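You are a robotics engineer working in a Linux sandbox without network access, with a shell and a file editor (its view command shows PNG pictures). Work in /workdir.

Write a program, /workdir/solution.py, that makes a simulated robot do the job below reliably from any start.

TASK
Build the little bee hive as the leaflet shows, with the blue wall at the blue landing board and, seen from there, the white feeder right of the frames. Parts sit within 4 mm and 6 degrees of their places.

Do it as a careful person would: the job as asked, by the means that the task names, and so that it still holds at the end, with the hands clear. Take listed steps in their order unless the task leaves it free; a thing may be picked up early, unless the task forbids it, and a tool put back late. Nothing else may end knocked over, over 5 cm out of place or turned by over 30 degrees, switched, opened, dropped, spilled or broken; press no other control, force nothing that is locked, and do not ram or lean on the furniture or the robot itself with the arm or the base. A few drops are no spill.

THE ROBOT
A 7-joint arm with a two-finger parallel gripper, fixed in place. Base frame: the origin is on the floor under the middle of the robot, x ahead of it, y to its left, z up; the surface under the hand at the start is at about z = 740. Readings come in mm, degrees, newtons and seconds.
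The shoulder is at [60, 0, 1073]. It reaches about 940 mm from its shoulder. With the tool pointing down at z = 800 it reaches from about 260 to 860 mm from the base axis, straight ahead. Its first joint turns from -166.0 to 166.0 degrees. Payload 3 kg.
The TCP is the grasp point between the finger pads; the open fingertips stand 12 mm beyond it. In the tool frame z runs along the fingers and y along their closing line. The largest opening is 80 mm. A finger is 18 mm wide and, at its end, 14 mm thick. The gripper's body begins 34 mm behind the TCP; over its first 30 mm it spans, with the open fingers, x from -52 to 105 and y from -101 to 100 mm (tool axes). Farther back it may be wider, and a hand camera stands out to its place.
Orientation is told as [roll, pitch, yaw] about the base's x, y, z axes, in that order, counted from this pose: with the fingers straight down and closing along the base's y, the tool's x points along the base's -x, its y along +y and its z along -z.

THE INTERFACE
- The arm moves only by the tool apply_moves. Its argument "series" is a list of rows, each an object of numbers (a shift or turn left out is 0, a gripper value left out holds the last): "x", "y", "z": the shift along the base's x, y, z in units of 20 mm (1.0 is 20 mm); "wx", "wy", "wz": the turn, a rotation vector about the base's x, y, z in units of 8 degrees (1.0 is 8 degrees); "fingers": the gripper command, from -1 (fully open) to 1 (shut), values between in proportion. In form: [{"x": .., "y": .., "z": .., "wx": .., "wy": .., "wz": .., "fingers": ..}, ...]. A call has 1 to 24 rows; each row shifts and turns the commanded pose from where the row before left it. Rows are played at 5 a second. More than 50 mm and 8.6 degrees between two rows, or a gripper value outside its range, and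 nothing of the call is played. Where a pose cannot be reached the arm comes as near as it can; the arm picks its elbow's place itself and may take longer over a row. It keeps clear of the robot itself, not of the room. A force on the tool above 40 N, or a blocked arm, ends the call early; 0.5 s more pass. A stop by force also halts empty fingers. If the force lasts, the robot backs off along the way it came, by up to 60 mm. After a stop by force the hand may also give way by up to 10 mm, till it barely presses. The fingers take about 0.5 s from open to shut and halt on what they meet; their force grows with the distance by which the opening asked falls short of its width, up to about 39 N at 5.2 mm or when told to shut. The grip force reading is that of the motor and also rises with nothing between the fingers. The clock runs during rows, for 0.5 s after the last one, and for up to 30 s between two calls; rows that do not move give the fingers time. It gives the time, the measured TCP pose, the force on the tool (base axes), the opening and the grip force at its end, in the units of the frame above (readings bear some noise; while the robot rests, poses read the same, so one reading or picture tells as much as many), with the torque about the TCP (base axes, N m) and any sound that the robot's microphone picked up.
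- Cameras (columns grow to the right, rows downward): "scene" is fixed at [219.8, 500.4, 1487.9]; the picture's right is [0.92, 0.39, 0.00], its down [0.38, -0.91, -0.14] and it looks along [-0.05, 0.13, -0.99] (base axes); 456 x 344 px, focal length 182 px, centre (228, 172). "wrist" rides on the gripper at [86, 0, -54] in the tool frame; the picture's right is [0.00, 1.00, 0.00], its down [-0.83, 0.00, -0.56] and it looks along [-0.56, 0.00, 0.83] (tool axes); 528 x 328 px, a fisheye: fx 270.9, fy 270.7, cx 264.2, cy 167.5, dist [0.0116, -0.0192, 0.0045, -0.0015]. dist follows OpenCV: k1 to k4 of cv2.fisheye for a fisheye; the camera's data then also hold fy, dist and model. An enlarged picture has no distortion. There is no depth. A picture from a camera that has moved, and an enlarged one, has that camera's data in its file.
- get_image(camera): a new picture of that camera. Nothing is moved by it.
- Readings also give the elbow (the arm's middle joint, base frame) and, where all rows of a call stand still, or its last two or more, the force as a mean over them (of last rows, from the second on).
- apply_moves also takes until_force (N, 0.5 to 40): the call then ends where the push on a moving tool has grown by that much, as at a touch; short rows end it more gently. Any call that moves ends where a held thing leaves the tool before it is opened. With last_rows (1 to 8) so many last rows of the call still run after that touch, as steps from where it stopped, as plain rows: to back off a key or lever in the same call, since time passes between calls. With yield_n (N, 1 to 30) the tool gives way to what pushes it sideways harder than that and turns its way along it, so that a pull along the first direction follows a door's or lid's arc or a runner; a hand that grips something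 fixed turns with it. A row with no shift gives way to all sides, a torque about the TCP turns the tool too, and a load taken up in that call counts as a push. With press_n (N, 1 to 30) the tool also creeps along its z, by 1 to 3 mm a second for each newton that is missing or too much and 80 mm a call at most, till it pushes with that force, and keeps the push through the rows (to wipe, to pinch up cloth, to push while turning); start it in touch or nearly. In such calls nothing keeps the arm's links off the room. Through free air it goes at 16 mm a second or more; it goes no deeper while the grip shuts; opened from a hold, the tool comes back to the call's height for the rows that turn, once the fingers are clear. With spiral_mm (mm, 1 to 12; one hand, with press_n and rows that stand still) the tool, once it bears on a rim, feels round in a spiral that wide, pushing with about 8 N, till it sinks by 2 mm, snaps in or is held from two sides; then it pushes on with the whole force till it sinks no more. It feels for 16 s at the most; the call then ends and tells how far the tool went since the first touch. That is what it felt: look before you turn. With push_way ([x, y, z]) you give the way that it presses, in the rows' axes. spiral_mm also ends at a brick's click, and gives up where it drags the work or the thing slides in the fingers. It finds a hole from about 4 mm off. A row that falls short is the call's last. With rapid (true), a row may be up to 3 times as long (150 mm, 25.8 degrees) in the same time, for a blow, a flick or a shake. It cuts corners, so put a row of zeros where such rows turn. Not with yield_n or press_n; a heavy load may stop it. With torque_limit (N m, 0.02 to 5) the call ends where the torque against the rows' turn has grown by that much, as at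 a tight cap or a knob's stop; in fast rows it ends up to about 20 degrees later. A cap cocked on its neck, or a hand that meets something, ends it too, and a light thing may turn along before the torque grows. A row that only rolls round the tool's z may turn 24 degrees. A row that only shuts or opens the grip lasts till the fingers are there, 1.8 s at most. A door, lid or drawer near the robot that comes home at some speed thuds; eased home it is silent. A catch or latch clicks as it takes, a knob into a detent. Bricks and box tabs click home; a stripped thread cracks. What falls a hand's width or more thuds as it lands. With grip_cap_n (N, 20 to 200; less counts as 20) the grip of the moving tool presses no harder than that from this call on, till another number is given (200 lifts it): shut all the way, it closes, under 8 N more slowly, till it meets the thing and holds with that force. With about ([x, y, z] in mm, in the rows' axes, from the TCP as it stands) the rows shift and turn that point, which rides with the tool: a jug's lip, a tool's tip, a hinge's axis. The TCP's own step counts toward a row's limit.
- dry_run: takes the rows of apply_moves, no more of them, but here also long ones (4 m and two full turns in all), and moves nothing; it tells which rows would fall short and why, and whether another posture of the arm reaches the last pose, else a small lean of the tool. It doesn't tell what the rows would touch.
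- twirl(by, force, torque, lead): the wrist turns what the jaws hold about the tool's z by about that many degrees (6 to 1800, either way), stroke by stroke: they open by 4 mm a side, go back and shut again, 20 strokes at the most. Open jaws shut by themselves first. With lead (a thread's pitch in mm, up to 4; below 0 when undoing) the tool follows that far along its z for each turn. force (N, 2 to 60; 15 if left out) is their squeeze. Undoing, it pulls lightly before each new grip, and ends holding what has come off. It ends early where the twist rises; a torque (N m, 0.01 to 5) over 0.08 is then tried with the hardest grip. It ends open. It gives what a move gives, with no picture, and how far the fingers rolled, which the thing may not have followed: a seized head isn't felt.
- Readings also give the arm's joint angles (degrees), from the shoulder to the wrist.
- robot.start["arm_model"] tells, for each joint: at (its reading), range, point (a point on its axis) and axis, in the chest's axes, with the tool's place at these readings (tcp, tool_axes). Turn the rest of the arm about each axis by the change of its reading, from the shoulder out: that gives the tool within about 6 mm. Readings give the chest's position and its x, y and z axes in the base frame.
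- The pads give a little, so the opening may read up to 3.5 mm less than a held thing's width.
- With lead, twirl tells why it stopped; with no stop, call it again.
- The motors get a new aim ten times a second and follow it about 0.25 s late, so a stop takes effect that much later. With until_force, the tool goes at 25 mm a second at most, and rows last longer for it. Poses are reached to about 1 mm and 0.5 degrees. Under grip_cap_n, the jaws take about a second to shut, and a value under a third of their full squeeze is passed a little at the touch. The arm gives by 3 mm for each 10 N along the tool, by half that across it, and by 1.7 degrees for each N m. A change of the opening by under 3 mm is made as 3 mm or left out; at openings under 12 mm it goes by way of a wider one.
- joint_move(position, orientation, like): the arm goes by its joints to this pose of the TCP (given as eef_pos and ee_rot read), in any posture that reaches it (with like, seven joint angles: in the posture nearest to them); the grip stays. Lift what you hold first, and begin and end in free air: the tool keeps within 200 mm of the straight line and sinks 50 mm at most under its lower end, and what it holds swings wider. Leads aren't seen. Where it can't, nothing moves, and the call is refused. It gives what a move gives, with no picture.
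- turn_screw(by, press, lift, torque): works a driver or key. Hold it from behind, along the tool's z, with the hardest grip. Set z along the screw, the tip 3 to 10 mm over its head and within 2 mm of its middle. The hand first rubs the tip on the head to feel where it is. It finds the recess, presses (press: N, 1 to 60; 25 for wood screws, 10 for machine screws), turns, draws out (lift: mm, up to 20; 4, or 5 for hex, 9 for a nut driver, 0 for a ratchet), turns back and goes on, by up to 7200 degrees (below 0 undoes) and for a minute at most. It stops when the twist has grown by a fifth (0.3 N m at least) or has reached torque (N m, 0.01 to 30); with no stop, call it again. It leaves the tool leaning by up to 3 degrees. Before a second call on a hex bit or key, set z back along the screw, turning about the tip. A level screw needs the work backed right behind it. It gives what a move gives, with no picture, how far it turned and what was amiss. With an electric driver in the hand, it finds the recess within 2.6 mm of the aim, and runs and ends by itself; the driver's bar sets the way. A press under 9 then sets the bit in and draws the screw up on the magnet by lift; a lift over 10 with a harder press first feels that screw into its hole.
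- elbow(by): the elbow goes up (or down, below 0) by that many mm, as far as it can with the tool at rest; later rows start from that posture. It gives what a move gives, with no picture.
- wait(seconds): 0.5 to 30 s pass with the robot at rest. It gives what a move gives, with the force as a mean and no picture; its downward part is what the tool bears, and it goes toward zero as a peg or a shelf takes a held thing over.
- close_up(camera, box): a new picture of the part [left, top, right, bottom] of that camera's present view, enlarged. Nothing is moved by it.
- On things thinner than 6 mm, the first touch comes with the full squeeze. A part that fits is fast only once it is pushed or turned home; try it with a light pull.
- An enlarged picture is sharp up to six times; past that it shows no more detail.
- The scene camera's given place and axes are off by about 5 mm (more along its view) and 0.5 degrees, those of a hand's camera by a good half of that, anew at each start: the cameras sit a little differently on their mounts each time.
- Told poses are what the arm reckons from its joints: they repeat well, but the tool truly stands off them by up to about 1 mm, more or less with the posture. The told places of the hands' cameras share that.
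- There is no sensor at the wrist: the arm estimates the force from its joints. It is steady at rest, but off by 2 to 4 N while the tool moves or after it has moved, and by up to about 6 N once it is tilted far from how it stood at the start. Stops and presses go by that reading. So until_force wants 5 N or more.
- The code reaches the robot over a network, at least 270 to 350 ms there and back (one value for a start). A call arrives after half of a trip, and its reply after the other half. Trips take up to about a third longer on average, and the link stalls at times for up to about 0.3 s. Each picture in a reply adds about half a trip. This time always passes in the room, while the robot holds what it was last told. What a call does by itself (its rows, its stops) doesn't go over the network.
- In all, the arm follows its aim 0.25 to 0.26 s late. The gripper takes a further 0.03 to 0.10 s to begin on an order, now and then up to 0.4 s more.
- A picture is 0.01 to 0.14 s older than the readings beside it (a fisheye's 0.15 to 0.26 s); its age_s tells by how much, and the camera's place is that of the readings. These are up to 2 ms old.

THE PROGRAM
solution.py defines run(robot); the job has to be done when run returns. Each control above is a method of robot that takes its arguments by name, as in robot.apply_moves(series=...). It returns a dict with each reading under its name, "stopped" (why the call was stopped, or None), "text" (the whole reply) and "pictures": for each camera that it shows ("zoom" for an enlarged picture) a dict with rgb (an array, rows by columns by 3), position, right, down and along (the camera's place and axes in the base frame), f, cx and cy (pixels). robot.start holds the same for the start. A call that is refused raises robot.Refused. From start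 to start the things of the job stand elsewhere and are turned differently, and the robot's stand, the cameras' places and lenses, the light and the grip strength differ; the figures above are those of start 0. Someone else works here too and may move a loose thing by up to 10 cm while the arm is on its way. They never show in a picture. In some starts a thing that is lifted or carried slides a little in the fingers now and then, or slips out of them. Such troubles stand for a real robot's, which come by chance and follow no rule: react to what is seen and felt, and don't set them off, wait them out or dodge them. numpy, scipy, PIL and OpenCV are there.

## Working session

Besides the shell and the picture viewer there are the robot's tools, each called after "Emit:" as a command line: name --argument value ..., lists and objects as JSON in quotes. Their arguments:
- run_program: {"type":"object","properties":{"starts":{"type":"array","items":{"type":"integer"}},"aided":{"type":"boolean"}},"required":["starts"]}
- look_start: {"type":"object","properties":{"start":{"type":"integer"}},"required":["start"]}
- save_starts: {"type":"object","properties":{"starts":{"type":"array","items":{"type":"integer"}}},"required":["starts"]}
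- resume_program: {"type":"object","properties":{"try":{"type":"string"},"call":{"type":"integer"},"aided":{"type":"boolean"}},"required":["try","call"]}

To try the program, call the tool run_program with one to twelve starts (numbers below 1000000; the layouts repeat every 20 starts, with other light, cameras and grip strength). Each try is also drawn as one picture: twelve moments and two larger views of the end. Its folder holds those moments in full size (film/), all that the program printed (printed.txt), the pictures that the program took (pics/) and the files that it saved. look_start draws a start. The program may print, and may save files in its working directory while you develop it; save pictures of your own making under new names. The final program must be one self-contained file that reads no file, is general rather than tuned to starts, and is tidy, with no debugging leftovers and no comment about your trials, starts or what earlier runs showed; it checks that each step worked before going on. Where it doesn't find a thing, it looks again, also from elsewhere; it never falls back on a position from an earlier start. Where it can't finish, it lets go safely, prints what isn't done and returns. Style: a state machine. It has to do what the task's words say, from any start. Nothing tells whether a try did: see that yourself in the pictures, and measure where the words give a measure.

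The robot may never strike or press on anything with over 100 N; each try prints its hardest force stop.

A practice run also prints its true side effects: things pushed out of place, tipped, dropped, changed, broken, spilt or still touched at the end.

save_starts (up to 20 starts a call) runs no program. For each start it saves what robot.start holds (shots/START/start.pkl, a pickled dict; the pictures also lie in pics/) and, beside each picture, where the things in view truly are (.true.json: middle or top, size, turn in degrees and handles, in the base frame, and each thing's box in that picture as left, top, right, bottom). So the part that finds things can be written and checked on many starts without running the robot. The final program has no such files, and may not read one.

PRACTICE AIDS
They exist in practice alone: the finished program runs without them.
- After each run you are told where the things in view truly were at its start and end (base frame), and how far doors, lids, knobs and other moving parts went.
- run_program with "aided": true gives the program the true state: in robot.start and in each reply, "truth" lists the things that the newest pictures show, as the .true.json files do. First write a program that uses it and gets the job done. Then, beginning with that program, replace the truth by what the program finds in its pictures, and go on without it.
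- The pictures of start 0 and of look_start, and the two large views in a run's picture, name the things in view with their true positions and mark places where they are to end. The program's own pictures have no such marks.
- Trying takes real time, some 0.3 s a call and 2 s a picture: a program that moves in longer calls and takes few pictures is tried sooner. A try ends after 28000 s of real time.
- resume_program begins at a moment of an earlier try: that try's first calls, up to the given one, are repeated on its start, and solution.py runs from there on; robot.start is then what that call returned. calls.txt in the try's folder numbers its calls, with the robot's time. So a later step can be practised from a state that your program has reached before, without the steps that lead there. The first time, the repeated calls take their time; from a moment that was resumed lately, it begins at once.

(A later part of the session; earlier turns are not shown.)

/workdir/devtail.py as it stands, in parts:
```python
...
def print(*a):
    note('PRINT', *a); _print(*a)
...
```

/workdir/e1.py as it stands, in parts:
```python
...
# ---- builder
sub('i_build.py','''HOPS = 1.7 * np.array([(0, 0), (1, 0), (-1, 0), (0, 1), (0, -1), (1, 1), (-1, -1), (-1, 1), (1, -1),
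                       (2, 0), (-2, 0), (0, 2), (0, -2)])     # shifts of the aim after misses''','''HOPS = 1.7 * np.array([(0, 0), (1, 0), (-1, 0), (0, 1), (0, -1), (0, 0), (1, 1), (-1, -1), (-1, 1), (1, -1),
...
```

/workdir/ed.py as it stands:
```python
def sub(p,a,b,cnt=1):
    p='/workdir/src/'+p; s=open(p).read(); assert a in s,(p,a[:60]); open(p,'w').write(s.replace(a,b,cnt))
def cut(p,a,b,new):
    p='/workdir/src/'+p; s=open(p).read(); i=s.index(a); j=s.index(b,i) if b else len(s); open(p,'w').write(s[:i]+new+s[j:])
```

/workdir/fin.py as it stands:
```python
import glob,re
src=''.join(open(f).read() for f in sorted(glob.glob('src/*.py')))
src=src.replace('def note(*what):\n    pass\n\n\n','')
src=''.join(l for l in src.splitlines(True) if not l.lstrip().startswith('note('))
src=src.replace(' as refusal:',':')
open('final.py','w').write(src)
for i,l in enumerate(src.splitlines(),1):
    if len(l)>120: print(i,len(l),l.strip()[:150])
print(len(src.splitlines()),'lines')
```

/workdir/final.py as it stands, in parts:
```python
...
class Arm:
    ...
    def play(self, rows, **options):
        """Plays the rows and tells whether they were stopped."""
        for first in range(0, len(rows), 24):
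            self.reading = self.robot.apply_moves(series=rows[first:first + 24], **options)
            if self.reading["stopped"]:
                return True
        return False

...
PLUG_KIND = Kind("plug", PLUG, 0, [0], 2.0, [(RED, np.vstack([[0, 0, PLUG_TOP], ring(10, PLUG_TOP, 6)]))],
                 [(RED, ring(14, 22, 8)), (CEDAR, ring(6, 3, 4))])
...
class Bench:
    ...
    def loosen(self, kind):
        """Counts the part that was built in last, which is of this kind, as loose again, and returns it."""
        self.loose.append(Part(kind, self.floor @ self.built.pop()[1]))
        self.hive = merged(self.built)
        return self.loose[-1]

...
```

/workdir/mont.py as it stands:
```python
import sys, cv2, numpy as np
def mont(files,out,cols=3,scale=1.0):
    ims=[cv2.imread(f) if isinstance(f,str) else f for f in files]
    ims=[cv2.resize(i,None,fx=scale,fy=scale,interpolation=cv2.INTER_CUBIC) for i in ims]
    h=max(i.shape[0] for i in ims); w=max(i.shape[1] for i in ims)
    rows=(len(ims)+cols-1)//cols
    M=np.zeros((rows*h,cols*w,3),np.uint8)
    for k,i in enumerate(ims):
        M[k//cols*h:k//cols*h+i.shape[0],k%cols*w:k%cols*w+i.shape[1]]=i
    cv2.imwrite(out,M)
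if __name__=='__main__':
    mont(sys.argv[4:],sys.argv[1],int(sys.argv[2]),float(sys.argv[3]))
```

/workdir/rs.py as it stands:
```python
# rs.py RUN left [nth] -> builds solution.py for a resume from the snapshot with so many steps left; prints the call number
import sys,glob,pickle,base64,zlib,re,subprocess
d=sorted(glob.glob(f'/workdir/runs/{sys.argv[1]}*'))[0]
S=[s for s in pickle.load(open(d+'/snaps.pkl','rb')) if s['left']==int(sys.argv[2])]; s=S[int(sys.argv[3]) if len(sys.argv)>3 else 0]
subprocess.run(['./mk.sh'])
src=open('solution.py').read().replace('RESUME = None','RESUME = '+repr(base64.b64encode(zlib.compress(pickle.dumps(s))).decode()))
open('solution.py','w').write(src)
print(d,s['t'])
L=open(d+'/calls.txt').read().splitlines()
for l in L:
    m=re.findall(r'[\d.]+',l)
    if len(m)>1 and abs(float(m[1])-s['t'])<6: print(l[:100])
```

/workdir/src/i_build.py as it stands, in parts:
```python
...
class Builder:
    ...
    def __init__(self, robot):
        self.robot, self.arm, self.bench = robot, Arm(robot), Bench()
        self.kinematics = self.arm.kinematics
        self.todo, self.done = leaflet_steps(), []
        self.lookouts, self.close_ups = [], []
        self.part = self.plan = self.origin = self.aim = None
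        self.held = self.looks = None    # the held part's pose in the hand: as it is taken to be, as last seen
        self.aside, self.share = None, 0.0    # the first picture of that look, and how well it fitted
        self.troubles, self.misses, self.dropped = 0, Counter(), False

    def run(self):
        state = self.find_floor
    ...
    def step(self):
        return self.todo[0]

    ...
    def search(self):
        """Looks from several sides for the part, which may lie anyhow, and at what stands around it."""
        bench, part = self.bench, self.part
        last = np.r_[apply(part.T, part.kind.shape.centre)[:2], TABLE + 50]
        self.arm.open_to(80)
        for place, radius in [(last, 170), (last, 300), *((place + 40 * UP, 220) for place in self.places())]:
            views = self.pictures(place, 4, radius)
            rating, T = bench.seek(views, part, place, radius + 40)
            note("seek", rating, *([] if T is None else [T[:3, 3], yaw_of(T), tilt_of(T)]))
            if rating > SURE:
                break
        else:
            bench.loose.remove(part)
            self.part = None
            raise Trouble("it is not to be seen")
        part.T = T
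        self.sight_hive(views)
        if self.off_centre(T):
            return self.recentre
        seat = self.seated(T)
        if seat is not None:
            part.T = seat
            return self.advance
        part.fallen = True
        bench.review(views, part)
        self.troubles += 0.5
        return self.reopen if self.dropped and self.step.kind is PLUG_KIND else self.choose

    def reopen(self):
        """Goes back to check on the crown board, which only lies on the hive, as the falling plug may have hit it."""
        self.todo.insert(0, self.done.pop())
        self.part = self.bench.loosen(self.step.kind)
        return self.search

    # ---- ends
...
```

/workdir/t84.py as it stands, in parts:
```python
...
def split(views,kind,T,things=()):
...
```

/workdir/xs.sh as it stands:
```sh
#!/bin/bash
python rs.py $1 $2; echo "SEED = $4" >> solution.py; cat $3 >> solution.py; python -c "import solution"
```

Emit:
resume_program --try "081_start270" --call 670

```text
start 270: the program ran to its end; ended at 1392 s after 126 calls; force stops 0; side effects: none; picture: runs/082_start270/film.png
truly, at the start (base frame, mm): hive floor board middle [338.0, 458.0, 752.0], turned -4.0 degrees; corner post middle [260.0, 643.0, 807.0], turned 0.0 degrees; corner post middle [320.0, 643.0, 807.0], turned 90.0 degrees; corner post middle [380.0, 643.0, 807.0], turned 0.0 degrees; corner post middle [440.0, 643.0, 807.0], turned 90.0 degrees; end wall middle [70.0, 334.0, 798.0], turned 0.0 degrees; end wall middle [70.0, 380.0, 798.0], turned 0.0 degrees; notched wall middle [70.0, 426.0, 798.0], turned 0.0 degrees; entrance wall middle [70.0, 472.0, 798.0], turned 0.0 degrees; comb frame middle [-34.0, 603.0, 796.0], turned 0.0 degrees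; comb frame middle [13.0, 603.0, 796.0], turned 0.0 degrees; comb frame middle [60.0, 603.0, 796.0], turned 0.0 degrees; comb frame middle [107.0, 603.0, 796.0], turned 0.0 degrees; syrup feeder middle [154.0, 603.0, 798.0], turned 0.0 degrees; entrance block middle [518.0, 384.0, 752.0], turned 145.0 degrees; crown board middle [726.0, 371.0, 751.0], turned -176.0 degrees
truly, at the end (base frame, mm): hive floor board middle [337.0, 458.0, 752.0], turned -4.0 degrees; corner post middle [243.0, 546.0, 807.0], turned 86.0 degrees; corner post middle [233.0, 415.0, 807.0], turned 176.0 degrees; end wall middle [239.0, 481.0, 816.0], turned -94.0 degrees; hive roof middle [338.0, 473.0, 903.0], turned 176.0 degrees; leaflet middle [268.0, 796.0, 873.0], turned 1.0 degrees
roof: it is in the way
The hive is built.
t=1392 cpu=12 shots=20
```

```bash
cd /workdir && grep -E "plan|seek|PRINT|gap|STOP|verify |seat|held|reopen|make_room" runs/082_start270/notes.txt | cut -c1-130 | head -40; ./xs.sh 076_start270 2 x1.py 3 > /dev/null; grep -n "^SEED" solution.py
```

```text
1183 STATE make_room
1183 PRINT roof: it is in the way
1205 gap False 22. [1.02,0.14] [0.2,-1.5,-0.5]
1213 plan plug set down 2.6 1.51 [-0.,2.12,25.12] 45. 0.
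1236 gap False 30.8 [1.17,0.09] [1.4,1.2,0.]
1252 held 0.91 [-0.64,-3.07,-3.95] 0.86 True
1263 seat True 0.77 [-1.6,-1.,0.9] [-0.19,-0.01,-0.13]
1289 seek 0.84 [560.08,353.54,740.] 13.52 0.
1289 plan plug build 0. 0.01 [0.,0.,30.] 0. 0.
1308 gap False 30.8 [1.06,0.27] [1.8,0.,1.3]
1319 held 1. [0.62,-0.65,-0.88] 0.08 False
1330 seat True 0.41 [-0.1,0.7,0.6] [-0.22,0.09,0.14]
1336 verify True 0.78 [0.32,0.01,-0.62] 0.
1336 plan roof build 1.41 0.06 [0.,0.,85.5] 28. 0.
1356 gap False 22. [0.3,0.18] [-0.1,-0.5,0.1]
1372 held 0.99 [-0.67,0.49,-0.43] 0.13 False
1384 seat True -1.19 [0.4,1.1,-1.7] [-0.23,-0.09,0.23]
1390 verify False 0.85 [0.66,0.6,-1.45] 0.02
1392 PRINT The hive is built.
2301:SEED = 3
```

Emit:
resume_program --try "076_start270" --call 600

```text
start 270: the program ran to its end; ended at 1333 s after 160 calls; force stops 0; side effects: none; picture: runs/083_start270/film.png
truly, at the start (base frame, mm): hive floor board middle [338.0, 458.0, 752.0], turned -4.0 degrees; corner post middle [260.0, 643.0, 807.0], turned 0.0 degrees; corner post middle [320.0, 643.0, 807.0], turned 90.0 degrees; corner post middle [380.0, 643.0, 807.0], turned 0.0 degrees; corner post middle [440.0, 643.0, 807.0], turned 90.0 degrees; end wall middle [70.0, 334.0, 798.0], turned 0.0 degrees; end wall middle [70.0, 380.0, 798.0], turned 0.0 degrees; notched wall middle [70.0, 426.0, 798.0], turned 0.0 degrees; entrance wall middle [70.0, 472.0, 798.0], turned 0.0 degrees; comb frame middle [-34.0, 603.0, 796.0], turned 0.0 degrees; comb frame middle [13.0, 603.0, 796.0], turned 0.0 degrees; comb frame middle [60.0, 603.0, 796.0], turned 0.0 degrees; comb frame middle [107.0, 603.0, 796.0], turned 0.0 degrees; syrup feeder middle [154.0, 603.0, 798.0], turned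 0.0 degrees; entrance block middle [518.0, 384.0, 752.0], turned 145.0 degrees; crown board middle [726.0, 371.0, 751.0], turned -176.0 degrees
truly, at the end (base frame, mm): hive floor board middle [337.0, 458.0, 752.0], turned -4.0 degrees; corner post middle [243.0, 546.0, 807.0], turned 86.0 degrees; corner post middle [233.0, 415.0, 807.0], turned 176.0 degrees; end wall middle [239.0, 481.0, 816.0], turned -94.0 degrees; hive roof middle [339.0, 473.0, 903.0], turned 176.0 degrees; leaflet middle [268.0, 796.0, 873.0], turned 1.0 degrees
staged 1098.2 [726.97116942 368.96956755 740.00043189]
The hive is built.
t=1333 cpu=36 shots=35
```

```bash
cd /workdir && cp final_070.py solution.py && grep -E "plan|seek|PRINT|gap|STOP|verify |seat|held|reopen|make_room" runs/083_start270/notes.txt | cut -c1-130 | head -40
```

```text
1070 gap False 40.2 [0.41,0.23] [-0.4,0.1,0.6]
1082 held 0.43 [-0.53,-2.1,-0.06] 0.7 False
1092 seat True 0.61 [1.6,-0.4,1.2] [-0.07,0.33,0.1]
1114 seek 0.84 [505.4,317.12,740.] -10.38 0.
1114 STATE reopen
1132 seek 0.09 [299.65,760.75,809.02] 90.52 170.41
1162 seek 0.84 [727.58,367.92,740.] 176.48 0.
1162 plan crown board build 0.01 0.01 [0.,0.,21.5] 0. 0.
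1184 gap False 41.6 [1.24,0.29] [1.4,0.1,0.6]
1199 held 0.91 [0.09,-0.53,-0.16] 0.24 False
1208 seat True 0.21 [0.7,-1.5,2.] [0.12,0.31,-0.08]
1213 verify False 0.68 [0.24,0.,0.14] 0.12
1229 seek 0.88 [339.29,472.22,868.98] -4.21 0.11
1229 plan plug build 0.01 0.01 [0.,0.,30.] 0. 0.
1249 gap False 31.1 [0.65,0.43] [-0.1,0.1,1.2]
1260 held 0.99 [0.1,-0.5,0.06] 0.21 False
1272 seat True -0.29 [-2.4,0.3,0.9] [-0.13,-0.1,-0.05]
1277 verify True 0.79 [-0.05,-0.31,-0.97] 0.
1277 plan roof build 2.2 0.05 [-15.,0.,85.5] 28. 0.
1297 gap False 22. [0.53,0.34] [0.7,-1.8,1.5]
1313 held 0.99 [-0.42,0.51,-0.88] 0.31 False
1325 seat True -0.79 [0.4,1.2,-2.6] [-0.24,-0.06,0.15]
1330 verify False 0.86 [-0.6,0.5,-1.49] -0.32
1333 PRINT The hive is built.
```

```bash
cd /workdir && python - <<'EOF'
from ed import *
sub('i_build.py','''        self.troubles, self.misses, self.dropped = 0, Counter(), False

    def run''','''        self.troubles, self.misses, self.dropped, self.reopened = 0, Counter(), False, 0

    def run''')
sub('i_build.py','if self.dropped and self.step.kind is PLUG_KIND else','if self.dropped and self.step.kind is PLUG_KIND and self.reopened < 3 else')
sub('i_build.py','''        self.part = self.bench.loosen(self.step.kind)
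''','''        self.part = self.bench.loosen(self.step.kind)
        self.reopened += 1
''')
EOF
python fin.py && cp final.py solution.py && python -c "import solution" && cp final.py final_084.py && rm -rf src_084 && cp -r src src_084 && wc -l solution.py && awk 'length>120' solution.py | wc -l && grep -n -E "note\(|open\(|pickle|truth" solution.py | grep -v reopen; diff final_070.py solution.py; python -m pyflakes solution.py 2>&1 | head
```

```text
2206 lines
2206 solution.py
0
1124c1124
<     plug_handles = (grips(PLUG, 32, [(0, 0, 0, 27)], range(0, 360, 15), (40, 52, -40))
---
>     plug_handles = (grips(PLUG, 32, [(0, 0, 0, 27)], range(0, 360, 15), (40, 52, -40, -35, 58))
1126c1126,1129
<                     + grips(PLUG, 23, [(0, 0, 0, 2)], across, (135, -135, 150, -150), [1]))
---
>                     + grips(PLUG, 23, [(0, 0, 0, 2)], across, (135, -135, 150, -150), [1])
>                     + grips(PLUG, 23, [(0, 0, 0, 2)], range(0, 360, 15), [145], [1])
>                     + [Grip(8, pose(0, 0, 15, roll=-90) @ pose(yaw=yaw, pitch=pitch) @ pose(z=back), PLUG_TOP)
>                        for yaw in halves for pitch, back in ((0, 3), (30, 6), (-35, 9), (45, 6))])
1282a1286,1301
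>     def holds(self, handles, T):
>         """The grips, each with its opening, by which a part at pose T can be slid."""
>         holds = [(grip, self.opening(T @ grip.hand, grip.width)) for grip in handles
>                  if len(self.kinematics.solutions(T @ grip.hand))]
>         return [(grip, opening) for grip, opening in holds if opening and tilt_of(T @ grip.hand) < 55][:60]
> 
>     def free_way(self, shape, T, move):
>         """The poses of a shape that slides from T by the move, or None if something is in its way."""
>         way = [slid(T, k * np.array(move)) for k in np.linspace(0, 1, 8)]
>         free = all(clearance([(shape, U)], self.things[1:], 10.0) >= min(k + 1, 8) for k, U in enumerate(way[1:]))
>         return way if free else None
> 
>     def slide_along(self, way, holds):
>         plans = (self.shove(SLIDE, grip, opening, [T @ grip.hand for T in way], way[-1]) for grip, opening in holds)
>         return next(filter(None, plans), None)
> 
1285c1304
<         shape = step.kind.shape
---
>         shape, holds = step.kind.shape, self.holds(step.handles, T)
1287,1289d1305
<         handles = [(grip, self.opening(T @ grip.hand, grip.width)) for grip in step.handles
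<                    if len(self.kinematics.solutions(T @ grip.hand))]
<         handles = [(grip, opening) for grip, opening in handles if opening and tilt_of(T @ grip.hand) < 55][:60]
1293,1300c1309,1313
<         for move in sorted(moves, key=lambda m: np.hypot(*m[:2]) + abs(m[2]) * shape.radius / 50) if handles else ():
<             way = [slid(T, k * np.array(move)) for k in np.linspace(0, 1, 8)]
<             if (any(clearance([(shape, U)], self.things[1:], 10.0) < min(k + 1, 8) for k, U in enumerate(way[1:]))
<                     or not any(self.fits(way[-1] @ g.hand, g.width + 22, 2.0) for g in easy.grips)):
<                 continue
<             then = self.plan(easy, way[-1], seats)
<             for grip, opening in handles if then and then.pick.route.cost < 2.5 else ():
<                 plan = self.shove(SLIDE, grip, opening, [U @ grip.hand for U in way], way[-1])
---
>         for move in sorted(moves, key=lambda m: np.hypot(*m[:2]) + abs(m[2]) * shape.radius / 50) if holds else ():
>             way = self.free_way(shape, T, move)
>             if way and any(self.fits(way[-1] @ g.hand, g.width + 22, 2.0) for g in easy.grips):
>                 then = self.plan(easy, way[-1], seats)
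>                 plan = then and then.pick.route.cost < 2.5 and self.slide_along(way, holds)
1304a1318,1331
>     def slide_off(self, step, T, seats, thing, ground):
>         """A plan to slide the part at pose T away from a thing, to where it can still be taken, or None."""
>         def room(shift):
>             return clearance([(shape, shifted(T, shift))], [thing], 140.0) - np.linalg.norm(shift) / 10
> 
>         shape, holds = step.kind.shape, self.holds(step.grips + step.handles, T)
>         shifts = np.vstack([ring(radius, 0, 24) for radius in (50, 100, 150, 200, 250)])
>         for shift in sorted(shifts[ground.distance(T[:3, 3] + shifts) < -shape.radius / 3], key=room, reverse=True):
>             way = room(shift) > room(0 * shift) + 20 and self.free_way(shape, T, shift)
>             plan = way and self.plan(step, way[-1], seats) and self.slide_along(way, holds)
>             if plan:
>                 return plan
>         return None
> 
1396a1424,1435
>     def loosen(self, kind):
>         """Counts the part that was built in last, which is of this kind, as loose again, and returns it."""
>         self.loose.append(Part(kind, self.floor @ self.built.pop()[1]))
>         self.hive = merged(self.built)
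>         return self.loose[-1]
> 
>     def crowding(self, part):
>         """The other loose parts that lie on the table near this one, the nearest first."""
>         gaps = {other: clearance([(other.kind.shape, other.T)], [(part.kind.shape, part.T)], 110.0)
>                 for other in self.loose if other is not part and on_table(other.kind.shape, other.T) is not None}
>         return sorted((other for other in gaps if gaps[other] < 110), key=gaps.get)
> 
1507c1546
<         self.todo = leaflet_steps()
---
>         self.todo, self.done = leaflet_steps(), []
1512c1551
<         self.troubles, self.misses = 0, Counter()
---
>         self.troubles, self.misses, self.dropped, self.reopened = 0, Counter(), False, 0
1709a1749
>             self.troubles += 3
1719a1760,1772
>         return self.make_room
> 
>     def make_room(self):
>         """Slides a loose part away that may keep the hand from the one that is needed."""
>         bench, needed = self.bench, self.part
>         for part in bench.crowding(needed):
>             step = next(step for step in self.todo if step.kind is part.kind)
>             planner, seats = bench.planner(self.kinematics, part), [bench.floor @ seat for seat in step.seats]
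>             plan = planner.slide_off(step, part.T, seats, (needed.kind.shape, needed.T), bench.ground)
>             if plan:
>                 print(f"{part.kind.name}: it is in the way")
>                 self.plan, self.part = plan, part
>                 return self.approach
2067,2068c2120,2121
<         self.part, self.troubles, self.misses = None, 0, Counter()
<         self.todo.pop(0)
---
>         self.part, self.troubles, self.misses, self.dropped = None, 0, Counter(), False
>         self.done.append(self.todo.pop(0))
2082c2135
<             self.part.T, self.held = self.arm.hand @ self.held, None
---
>             self.part.T, self.held, self.dropped = self.arm.hand @ self.held, None, True
2128c2181,2188
<         return self.choose
---
>         return self.reopen if self.dropped and self.step.kind is PLUG_KIND and self.reopened < 3 else self.choose
> 
>     def reopen(self):
>         """Goes back to check on the crown board, which only lies on the hive, as the falling plug may have hit it."""
>         self.todo.insert(0, self.done.pop())
>         self.part = self.bench.loosen(self.step.kind)
>         self.reopened += 1
>         return self.search
python3.13: No module named pyflakes
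```

Emit:
run_program --starts '[272,273,274,275,276,277,278,279,280,281,282,283]'

```text
start 272: the program ran to its end; ended at 1179 s after 658 calls; force stops 0; side effects: none; picture: runs/084_start272/film.png
truly, at the start (base frame, mm): hive floor board middle [327.0, 606.0, 752.0], turned 0.0 degrees; corner post middle [210.0, 743.0, 807.0], turned 0.0 degrees; corner post middle [270.0, 743.0, 807.0], turned 90.0 degrees; corner post middle [330.0, 743.0, 807.0], turned 0.0 degrees; corner post middle [390.0, 743.0, 807.0], turned 90.0 degrees; end wall middle [20.0, 434.0, 798.0], turned 0.0 degrees; end wall middle [20.0, 480.0, 798.0], turned 0.0 degrees; notched wall middle [20.0, 526.0, 798.0], turned 0.0 degrees; entrance wall middle [20.0, 572.0, 798.0], turned 0.0 degrees; comb frame middle [-84.0, 703.0, 796.0], turned 0.0 degrees; comb frame middle [-37.0, 703.0, 796.0], turned 0.0 degrees; comb frame middle [10.0, 703.0, 796.0], turned 0.0 degrees; comb frame middle [57.0, 703.0, 796.0], turned 0.0 degrees; syrup feeder middle [104.0, 703.0, 798.0], turned 0.0 degrees; entrance block middle [331.0, 450.0, 752.0], turned 2.0 degrees; crown board middle [598.0, 470.0, 751.0], turned 4.0 degrees
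truly, at the end (base frame, mm): hive floor board middle [327.0, 606.0, 752.0], turned -1.0 degrees; hive roof middle [328.0, 621.0, 903.0], turned 179.0 degrees; leaflet middle [419.0, 955.0, 873.0], turned 1.0 degrees
crown board: it has moved
The hive is built.

start 273: the program ran to its end; ended at 1259 s after 712 calls; force stops 0; side effects: none; picture: runs/084_start273/film.png
truly, at the start (base frame, mm): hive floor board middle [453.0, -438.0, 752.0], turned -89.0 degrees; corner post middle [593.0, -360.0, 807.0], turned -90.0 degrees; corner post middle [593.0, -420.0, 807.0], turned 0.0 degrees; corner post middle [593.0, -480.0, 807.0], turned -90.0 degrees; corner post middle [593.0, -540.0, 807.0], turned 0.0 degrees; end wall middle [284.0, -170.0, 798.0], turned -90.0 degrees; end wall middle [330.0, -170.0, 798.0], turned -90.0 degrees; notched wall middle [376.0, -170.0, 798.0], turned -90.0 degrees; entrance wall middle [422.0, -170.0, 798.0], turned -90.0 degrees; comb frame middle [553.0, -66.0, 796.0], turned -90.0 degrees; comb frame middle [553.0, -113.0, 796.0], turned -90.0 degrees; comb frame middle [553.0, -160.0, 796.0], turned -90.0 degrees; comb frame middle [553.0, -207.0, 796.0], turned -90.0 degrees; syrup feeder middle [553.0, -254.0, 798.0], turned -90.0 degrees; entrance block middle [297.0, -272.0, 752.0], turned 17.0 degrees; crown board middle [332.0, -755.0, 751.0], turned -90.0 degrees
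truly, at the end (base frame, mm): hive floor board middle [453.0, -438.0, 752.0], turned -89.0 degrees; corner post middle [405.0, -539.0, 807.0], turned -179.0 degrees; corner post middle [400.0, -339.0, 807.0], turned 91.0 degrees; entrance wall middle [403.0, -438.0, 816.0], turned -89.0 degrees; entrance block middle [397.0, -438.0, 776.0], turned -88.0 degrees; hive roof middle [469.0, -438.0, 903.0], turned 91.0 degrees; leaflet middle [815.0, -383.0, 873.0], turned -91.0 degrees
The hive is built.

start 274: the program ran to its end; ended at 1668 s after 848 calls; force stops 0; side effects: none; picture: runs/084_start274/film.png
truly, at the start (base frame, mm): hive floor board middle [288.0, 535.0, 752.0], turned 2.0 degrees; corner post middle [210.0, 693.0, 807.0], turned 0.0 degrees; corner post middle [270.0, 693.0, 807.0], turned 90.0 degrees; corner post middle [330.0, 693.0, 807.0], turned 0.0 degrees; corner post middle [390.0, 693.0, 807.0], turned 90.0 degrees; end wall middle [20.0, 384.0, 798.0], turned 0.0 degrees; end wall middle [20.0, 430.0, 798.0], turned 0.0 degrees; notched wall middle [20.0, 476.0, 798.0], turned 0.0 degrees; entrance wall middle [20.0, 522.0, 798.0], turned 0.0 degrees; comb frame middle [-84.0, 653.0, 796.0], turned 0.0 degrees; comb frame middle [-37.0, 653.0, 796.0], turned 0.0 degrees; comb frame middle [10.0, 653.0, 796.0], turned 0.0 degrees; comb frame middle [57.0, 653.0, 796.0], turned 0.0 degrees; syrup feeder middle [104.0, 653.0, 798.0], turned 0.0 degrees; entrance block middle [140.0, 372.0, 752.0], turned -100.0 degrees; crown board middle [586.0, 436.0, 751.0], turned 0.0 degrees
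truly, at the end (base frame, mm): hive roof middle [286.0, 553.0, 904.0], turned -178.0 degrees; leaflet middle [291.0, 863.0, 873.0], turned 4.0 degrees
post: it has moved
post: it has moved
crown board: it is not to be seen
plug: it has moved
The hive is built.

start 275: the program ran to its end; ended at 1184 s after 667 calls; force stops 0; side effects: none; picture: runs/084_start275/film.png
truly, at the start (base frame, mm): hive floor board middle [435.0, -418.0, 752.0], turned -93.0 degrees; corner post middle [593.0, -310.0, 807.0], turned -90.0 degrees; corner post middle [593.0, -370.0, 807.0], turned 0.0 degrees; corner post middle [593.0, -430.0, 807.0], turned -90.0 degrees; corner post middle [593.0, -490.0, 807.0], turned 0.0 degrees; end wall middle [284.0, -120.0, 798.0], turned -90.0 degrees; end wall middle [330.0, -120.0, 798.0], turned -90.0 degrees; notched wall middle [376.0, -120.0, 798.0], turned -90.0 degrees; entrance wall middle [422.0, -120.0, 798.0], turned -90.0 degrees; comb frame middle [553.0, -16.0, 796.0], turned -90.0 degrees; comb frame middle [553.0, -63.0, 796.0], turned -90.0 degrees; comb frame middle [553.0, -110.0, 796.0], turned -90.0 degrees; comb frame middle [553.0, -157.0, 796.0], turned -90.0 degrees; syrup feeder middle [675.0, -203.0, 784.0], turned -176.0 degrees; entrance block middle [236.0, -257.0, 752.0], turned 86.0 degrees; crown board middle [359.0, -702.0, 751.0], turned -80.0 degrees
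truly, at the end (base frame, mm): hive floor board middle [434.0, -418.0, 752.0], turned -93.0 degrees; corner post middle [509.0, -523.0, 807.0], turned -93.0 degrees; corner post middle [377.0, -515.0, 807.0], turned 176.0 degrees; end wall middle [443.0, -519.0, 816.0], turned -4.0 degrees; hive roof middle [450.0, -419.0, 903.0], turned 86.0 degrees; leaflet middle [827.0, -380.0, 873.0], turned -90.0 degrees
roof: the arm was stopped: stopped in row 4: the held thing left the tool; the commanded pose is now the measured one
The hive is built.

start 276: the program ran to its end; ended at 1216 s after 687 calls; force stops 0; side effects: none; picture: runs/084_start276/film.png
truly, at the start (base frame, mm): hive floor board middle [357.0, 532.0, 752.0], turned -2.0 degrees; corner post middle [260.0, 693.0, 807.0], turned 0.0 degrees; corner post middle [320.0, 693.0, 807.0], turned 90.0 degrees; corner post middle [380.0, 693.0, 807.0], turned 0.0 degrees; corner post middle [440.0, 693.0, 807.0], turned 90.0 degrees; end wall middle [70.0, 384.0, 798.0], turned 0.0 degrees; end wall middle [70.0, 430.0, 798.0], turned 0.0 degrees; notched wall middle [70.0, 476.0, 798.0], turned 0.0 degrees; entrance wall middle [70.0, 522.0, 798.0], turned 0.0 degrees; comb frame middle [-34.0, 653.0, 796.0], turned 0.0 degrees; comb frame middle [13.0, 653.0, 796.0], turned 0.0 degrees; comb frame middle [60.0, 653.0, 796.0], turned 0.0 degrees; comb frame middle [107.0, 653.0, 796.0], turned 0.0 degrees; syrup feeder middle [154.0, 653.0, 798.0], turned 0.0 degrees; entrance block middle [169.0, 384.0, 752.0], turned 76.0 degrees; crown board middle [692.0, 449.0, 751.0], turned 3.0 degrees
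truly, at the end (base frame, mm): hive floor board middle [357.0, 532.0, 752.0], turned -2.0 degrees; end wall middle [257.0, 552.0, 816.0], turned 87.0 degrees; hive roof middle [355.0, 548.0, 903.0], turned 178.0 degrees; leaflet middle [276.0, 870.0, 873.0], turned -1.0 degrees
blue wall: the arm was stopped: stopped in row 8: the held thing left the tool; the commanded pose is now the measured one
The hive is built.

start 277: the program ran to its end; ended at 1093 s after 626 calls; force stops 0; side effects: none; picture: runs/084_start277/film.png
truly, at the start (base frame, mm): hive floor board middle [558.0, 264.0, 752.0], turned -45.0 degrees; corner post middle [603.0, 448.0, 807.0], turned -45.0 degrees; corner post middle [646.0, 405.0, 807.0], turned 45.0 degrees; corner post middle [688.0, 363.0, 807.0], turned -45.0 degrees; corner post middle [730.0, 320.0, 807.0], turned 45.0 degrees; end wall middle [250.0, 363.0, 798.0], turned -45.0 degrees; end wall middle [283.0, 396.0, 798.0], turned -45.0 degrees; notched wall middle [315.0, 429.0, 798.0], turned -45.0 degrees; entrance wall middle [348.0, 461.0, 798.0], turned -45.0 degrees; comb frame middle [367.0, 627.0, 796.0], turned -45.0 degrees; comb frame middle [400.0, 594.0, 796.0], turned -45.0 degrees; comb frame middle [433.0, 561.0, 796.0], turned -45.0 degrees; comb frame middle [467.0, 528.0, 796.0], turned -45.0 degrees; syrup feeder middle [500.0, 494.0, 798.0], turned -45.0 degrees; entrance block middle [344.0, 302.0, 752.0], turned 3.0 degrees; crown board middle [686.0, 26.0, 751.0], turned -44.0 degrees
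truly, at the end (base frame, mm): hive floor board middle [558.0, 264.0, 752.0], turned -45.0 degrees; corner post middle [545.0, 393.0, 807.0], turned 45.0 degrees; corner post middle [451.0, 300.0, 807.0], turned 135.0 degrees; end wall middle [499.0, 346.0, 816.0], turned 45.0 degrees; hive roof middle [570.0, 275.0, 903.0], turned 134.0 degrees; leaflet middle [759.0, 574.0, 873.0], turned -44.0 degrees
The hive is built.

start 278: the program ran to its end; ended at 1213 s after 656 calls; force stops 0; side effects: none; picture: runs/084_start278/film.png
truly, at the start (base frame, mm): hive floor board middle [330.0, 551.0, 752.0], turned -3.0 degrees; corner post middle [260.0, 693.0, 807.0], turned 0.0 degrees; corner post middle [320.0, 693.0, 807.0], turned 90.0 degrees; corner post middle [380.0, 693.0, 807.0], turned 0.0 degrees; corner post middle [440.0, 693.0, 807.0], turned 90.0 degrees; end wall middle [70.0, 384.0, 798.0], turned 0.0 degrees; end wall middle [70.0, 430.0, 798.0], turned 0.0 degrees; notched wall middle [70.0, 476.0, 798.0], turned 0.0 degrees; entrance wall middle [70.0, 522.0, 798.0], turned 0.0 degrees; comb frame middle [-34.0, 653.0, 796.0], turned 0.0 degrees; comb frame middle [13.0, 653.0, 796.0], turned 0.0 degrees; comb frame middle [60.0, 653.0, 796.0], turned 0.0 degrees; comb frame middle [107.0, 653.0, 796.0], turned 0.0 degrees; syrup feeder middle [154.0, 653.0, 798.0], turned 0.0 degrees; entrance block middle [498.0, 452.0, 752.0], turned 30.0 degrees; crown board middle [676.0, 423.0, 751.0], turned 0.0 degrees
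truly, at the end (base frame, mm): hive roof middle [331.0, 567.0, 903.0], turned -3.0 degrees; leaflet middle [232.0, 881.0, 873.0], turned -11.0 degrees
The hive is built.

start 279: the program ran to its end; ended at 1120 s after 630 calls; force stops 0; side effects: none; picture: runs/084_start279/film.png
truly, at the start (base frame, mm): hive floor board middle [333.0, 470.0, 752.0], turned 91.0 degrees; corner post middle [210.0, 643.0, 807.0], turned 0.0 degrees; corner post middle [270.0, 643.0, 807.0], turned 90.0 degrees; corner post middle [330.0, 643.0, 807.0], turned 0.0 degrees; corner post middle [390.0, 643.0, 807.0], turned 90.0 degrees; end wall middle [20.0, 334.0, 798.0], turned 0.0 degrees; end wall middle [20.0, 380.0, 798.0], turned 0.0 degrees; notched wall middle [20.0, 426.0, 798.0], turned 0.0 degrees; entrance wall middle [20.0, 472.0, 798.0], turned 0.0 degrees; comb frame middle [-84.0, 603.0, 796.0], turned 0.0 degrees; comb frame middle [-37.0, 603.0, 796.0], turned 0.0 degrees; comb frame middle [10.0, 603.0, 796.0], turned 0.0 degrees; comb frame middle [57.0, 603.0, 796.0], turned 0.0 degrees; syrup feeder middle [104.0, 603.0, 798.0], turned 0.0 degrees; entrance block middle [139.0, 368.0, 752.0], turned 156.0 degrees; crown board middle [587.0, 378.0, 751.0], turned -7.0 degrees
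truly, at the end (base frame, mm): hive floor board middle [332.0, 470.0, 752.0], turned 91.0 degrees; corner post middle [254.0, 368.0, 807.0], turned -179.0 degrees; corner post middle [249.0, 568.0, 807.0], turned 92.0 degrees; notched wall middle [252.0, 467.0, 816.0], turned 91.0 degrees; hive roof middle [317.0, 469.0, 903.0], turned -88.0 degrees; leaflet middle [222.0, 832.0, 873.0], turned 11.0 degrees
The hive is built.

start 280: the program ran to its end; ended at 1426 s after 788 calls; force stops 0; side effects: none; picture: runs/084_start280/film.png
truly, at the start (base frame, mm): hive floor board middle [274.0, 540.0, 752.0], turned 91.0 degrees; corner post middle [210.0, 693.0, 807.0], turned 0.0 degrees; corner post middle [270.0, 693.0, 807.0], turned 90.0 degrees; corner post middle [330.0, 693.0, 807.0], turned 0.0 degrees; corner post middle [390.0, 693.0, 807.0], turned 90.0 degrees; end wall middle [20.0, 384.0, 798.0], turned 0.0 degrees; end wall middle [20.0, 430.0, 798.0], turned 0.0 degrees; notched wall middle [20.0, 476.0, 798.0], turned 0.0 degrees; entrance wall middle [20.0, 522.0, 798.0], turned 0.0 degrees; comb frame middle [-84.0, 653.0, 796.0], turned 0.0 degrees; comb frame middle [-37.0, 653.0, 796.0], turned 0.0 degrees; comb frame middle [10.0, 653.0, 796.0], turned 0.0 degrees; comb frame middle [57.0, 653.0, 796.0], turned 0.0 degrees; syrup feeder middle [104.0, 653.0, 798.0], turned 0.0 degrees; entrance block middle [432.0, 463.0, 752.0], turned 56.0 degrees; crown board middle [607.0, 436.0, 751.0], turned -4.0 degrees
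truly, at the end (base frame, mm): hive floor board middle [274.0, 541.0, 752.0], turned 91.0 degrees; hive roof middle [259.0, 541.0, 903.0], turned 91.0 degrees; leaflet middle [219.0, 896.0, 873.0], turned 5.0 degrees
end wall: the arm was stopped: stopped in row 1: the held thing left the tool; the commanded pose is now the measured one
end wall: it does not go in
end wall: it has moved
roof: it sits off centre
The hive is built.

start 281: the program ran to its end; ended at 1093 s after 611 calls; force stops 0; side effects: none; picture: runs/084_start281/film.png
truly, at the start (base frame, mm): hive floor board middle [415.0, -302.0, 752.0], turned -88.0 degrees; corner post middle [593.0, -210.0, 807.0], turned -90.0 degrees; corner post middle [593.0, -270.0, 807.0], turned 0.0 degrees; corner post middle [593.0, -330.0, 807.0], turned -90.0 degrees; corner post middle [593.0, -390.0, 807.0], turned 0.0 degrees; end wall middle [284.0, -20.0, 798.0], turned -90.0 degrees; end wall middle [330.0, -20.0, 798.0], turned -90.0 degrees; notched wall middle [376.0, -20.0, 798.0], turned -90.0 degrees; entrance wall middle [422.0, -20.0, 798.0], turned -90.0 degrees; comb frame middle [553.0, 84.0, 796.0], turned -90.0 degrees; comb frame middle [553.0, 37.0, 796.0], turned -90.0 degrees; comb frame middle [553.0, -10.0, 796.0], turned -90.0 degrees; comb frame middle [553.0, -57.0, 796.0], turned -90.0 degrees; syrup feeder middle [553.0, -104.0, 798.0], turned -90.0 degrees; entrance block middle [268.0, -378.0, 752.0], turned -131.0 degrees; crown board middle [368.0, -623.0, 751.0], turned -87.0 degrees
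truly, at the end (base frame, mm): hive floor board middle [415.0, -302.0, 752.0], turned -88.0 degrees; corner post middle [361.0, -203.0, 807.0], turned 92.0 degrees; corner post middle [367.0, -403.0, 807.0], turned -178.0 degrees; entrance wall middle [364.0, -303.0, 816.0], turned -88.0 degrees; entrance block middle [359.0, -303.0, 776.0], turned -88.0 degrees; hive roof middle [430.0, -301.0, 903.0], turned -88.0 degrees; leaflet middle [818.0, -294.0, 873.0], turned -91.0 degrees
The hive is built.

start 282: the program ran to its end; ended at 1333 s after 746 calls; force stops 0; side effects: none; picture: runs/084_start282/film.png
truly, at the start (base frame, mm): hive floor board middle [365.0, 520.0, 752.0], turned -5.0 degrees; corner post middle [260.0, 693.0, 807.0], turned 0.0 degrees; corner post middle [320.0, 693.0, 807.0], turned 90.0 degrees; corner post middle [380.0, 693.0, 807.0], turned 0.0 degrees; corner post middle [440.0, 693.0, 807.0], turned 90.0 degrees; end wall middle [70.0, 384.0, 798.0], turned 0.0 degrees; end wall middle [70.0, 430.0, 798.0], turned 0.0 degrees; notched wall middle [70.0, 476.0, 798.0], turned 0.0 degrees; entrance wall middle [70.0, 522.0, 798.0], turned 0.0 degrees; comb frame middle [-34.0, 653.0, 796.0], turned 0.0 degrees; comb frame middle [13.0, 653.0, 796.0], turned 0.0 degrees; comb frame middle [60.0, 653.0, 796.0], turned 0.0 degrees; comb frame middle [107.0, 653.0, 796.0], turned 0.0 degrees; syrup feeder middle [154.0, 653.0, 798.0], turned 0.0 degrees; entrance block middle [188.0, 421.0, 752.0], turned -65.0 degrees; crown board middle [692.0, 484.0, 751.0], turned -12.0 degrees
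truly, at the end (base frame, mm): hive floor board middle [365.0, 520.0, 752.0], turned -5.0 degrees; hive roof middle [365.0, 537.0, 903.0], turned 175.0 degrees; leaflet middle [239.0, 909.0, 873.0], turned 0.0 degrees
post: the arm was stopped: the held thing left the tool; the commanded pose is now the measured one
notched wall: it has moved
end wall: it has moved
blue wall: it has moved
The hive is built.

start 283: the program ran to its end; ended at 1126 s after 633 calls; force stops 0; side effects: none; picture: runs/084_start283/film.png
truly, at the start (base frame, mm): hive floor board middle [443.0, -332.0, 752.0], turned -87.0 degrees; corner post middle [593.0, -260.0, 807.0], turned -90.0 degrees; corner post middle [593.0, -320.0, 807.0], turned 0.0 degrees; corner post middle [593.0, -380.0, 807.0], turned -90.0 degrees; corner post middle [593.0, -440.0, 807.0], turned 0.0 degrees; end wall middle [284.0, -70.0, 798.0], turned -90.0 degrees; end wall middle [330.0, -70.0, 798.0], turned -90.0 degrees; notched wall middle [376.0, -70.0, 798.0], turned -90.0 degrees; entrance wall middle [422.0, -70.0, 798.0], turned -90.0 degrees; comb frame middle [553.0, 34.0, 796.0], turned -90.0 degrees; comb frame middle [553.0, -13.0, 796.0], turned -90.0 degrees; comb frame middle [553.0, -60.0, 796.0], turned -90.0 degrees; comb frame middle [553.0, -107.0, 796.0], turned -90.0 degrees; syrup feeder middle [553.0, -154.0, 798.0], turned -90.0 degrees; entrance block middle [262.0, -294.0, 752.0], turned 85.0 degrees; crown board middle [387.0, -628.0, 751.0], turned -102.0 degrees
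truly, at the end (base frame, mm): hive floor board middle [443.0, -332.0, 752.0], turned -87.0 degrees; corner post middle [388.0, -234.0, 807.0], turned 93.0 degrees; corner post middle [397.0, -435.0, 807.0], turned -178.0 degrees; corner post middle [529.0, -429.0, 807.0], turned -87.0 degrees; end wall middle [463.0, -432.0, 816.0], turned 2.0 degrees; entrance wall middle [393.0, -334.0, 816.0], turned -87.0 degrees; entrance block middle [387.0, -334.0, 776.0], turned -87.0 degrees; hive roof middle [460.0, -332.0, 903.0], turned 92.0 degrees; leaflet middle [812.0, -239.0, 873.0], turned -87.0 degrees
The hive is built.
```

```bash
cd /workdir && python - <<'EOF'
import numpy as np,glob,cv2
from mont import mont
D={272:((327,606,-0.5),(328,621,179)),273:((453,-438,-89),(469,-438,91)),274:((288,535,2),(286,553,-178)),275:((434,-418,-93),(450,-419,86)),276:((357,532,-2),(355,548,178)),277:((558,264,-45),(570,275,134)),278:((330,551,-3),(331,567,-3)),279:((332,470,91),(317,469,-88)),280:((274,541,91),(259,541,91)),281:((415,-302,-88),(430,-301,-88)),282:((365,520,-5),(365,537,175)),283:((443,-332,-87),(460,-332,92))}
for k,((x,y,a),(u,v,b)) in D.items():
    r=np.radians(a); print(k,round(float(np.hypot(u-x+15*np.sin(r),v-y-15*np.cos(r))),1),round((b-a+90)%180-90,1),end=' | ')
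ims=[]
for k in D:
    F=sorted(glob.glob(f'runs/084_start{k}/pics/*_zoom.png'),key=lambda f:int(f.split('/')[-1].split('_')[0]))
    for i in (-16,-6):
        im=cv2.resize(cv2.imread(F[i]),(330,230),interpolation=cv2.INTER_AREA); cv2.putText(im,f'{k} {len(F)+i}/{len(F)}',(3,14),0,0.5,(0,255,255),1); ims.append(im)
mont(ims,'pics/m.png',4,1.0)
EOF
```

```text
272 0.9 -0.5 | 273 1.0 0 | 274 3.4 0 | 275 1.0 -1 | 276 2.7 0 | 277 1.4 -1 | 278 1.0 0 | 279 0.7 1 | 280 0.3 0 | 281 0.5 0 | 282 2.4 0 | 283 2.2 -1 | 
```

View /workdir/pics/m.png

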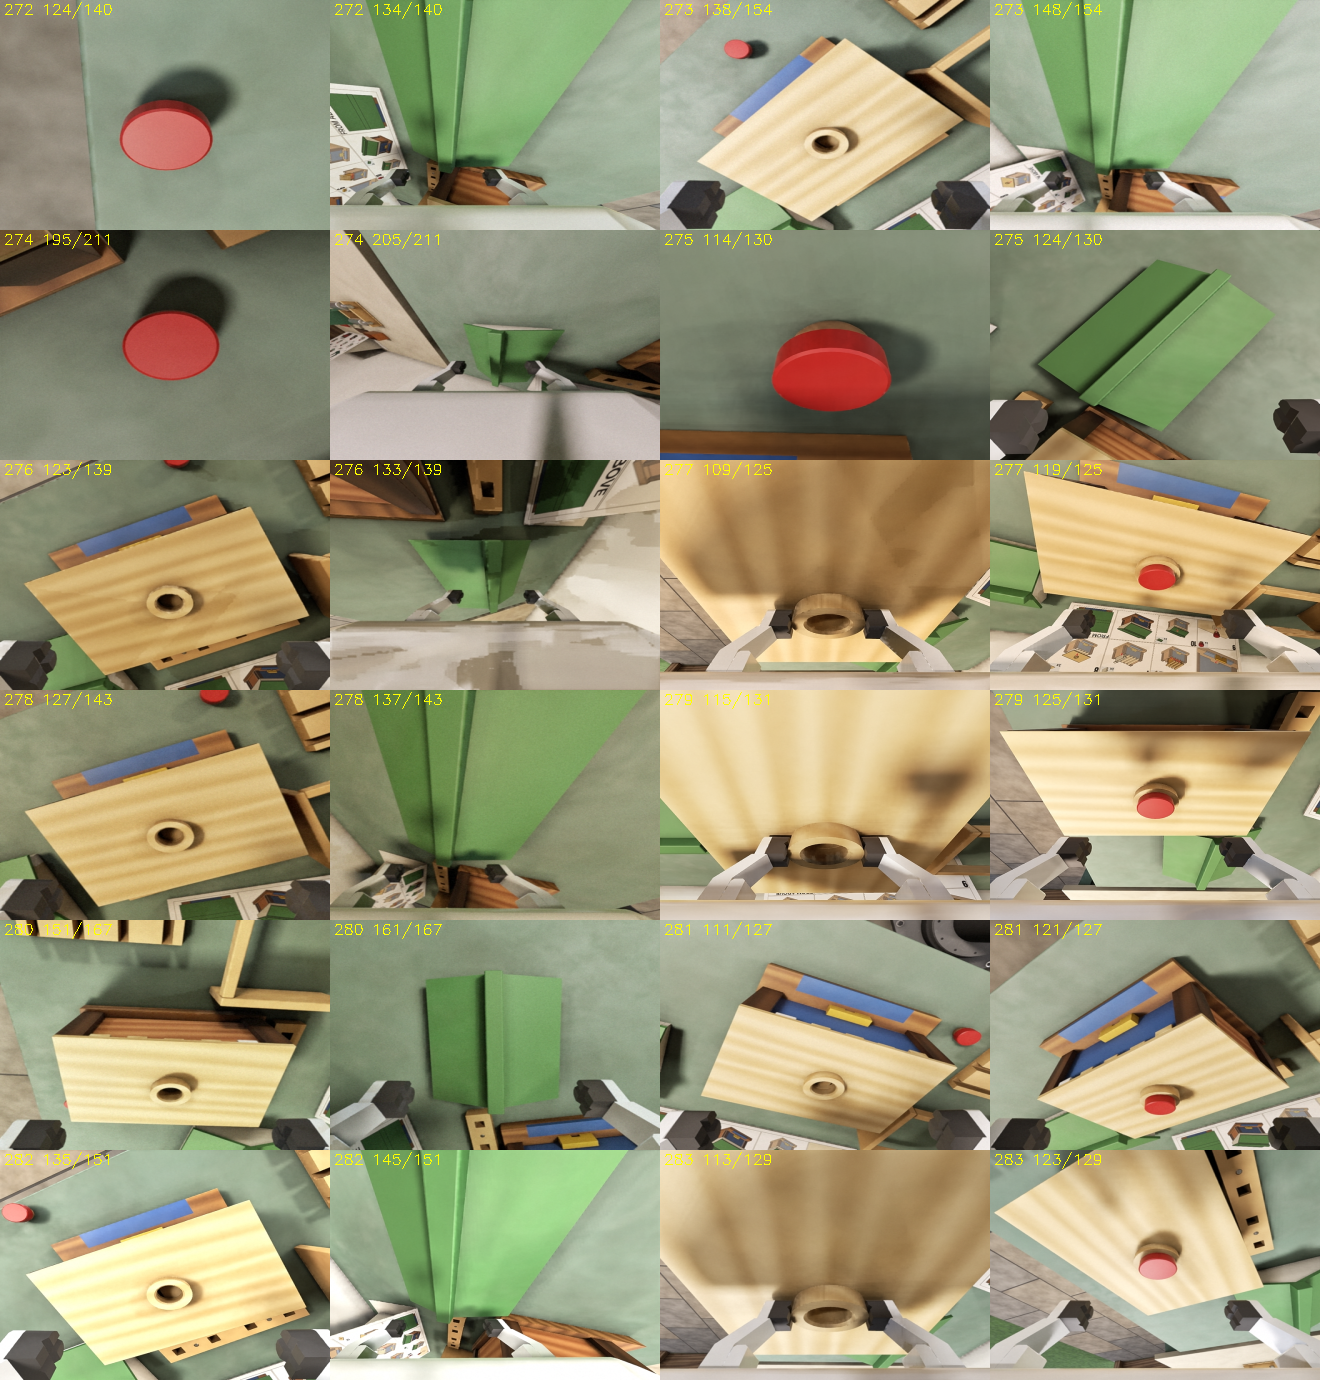

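```bash
cd /workdir && cat > chk.py <<'EOF'
# chk.py RUN : the program's own pictures right after the feeder and the plug were let go
import numpy as np,glob,cv2,sys
from mont import mont
ims=[]
for d in sorted(glob.glob(f'runs/{sys.argv[1]}_start*')):
    C=[l.split() for l in open(d+'/calls.txt') if l[0].isdigit()]
    F=sorted(glob.glob(d+'/pics/*_zoom.png'),key=lambda f:int(f.split('/')[-1].split('_')[0]))
    U=[i for i,c in enumerate(C) if c[3]=='close_up']; assert len(U)==len(F),(len(U),len(F))
    V=[n for n,i in enumerate(U) if all(c[3]=='apply_moves' for c in C[i-8:i])]
    extra=open(d+'/printed.txt').read().count('sits off centre')
    for n in (V[-4-extra],V[-2-extra]):
        im=cv2.resize(cv2.imread(F[n]),(345,215),interpolation=cv2.INTER_AREA); cv2.putText(im,f'{d[-3:]} {n}/{len(F)}',(3,14),0,0.5,(0,255,255),1); ims.append(im)
mont(ims,'pics/m.png',4,1.0)
EOF
python chk.py 084
```

```text
(no output)
```

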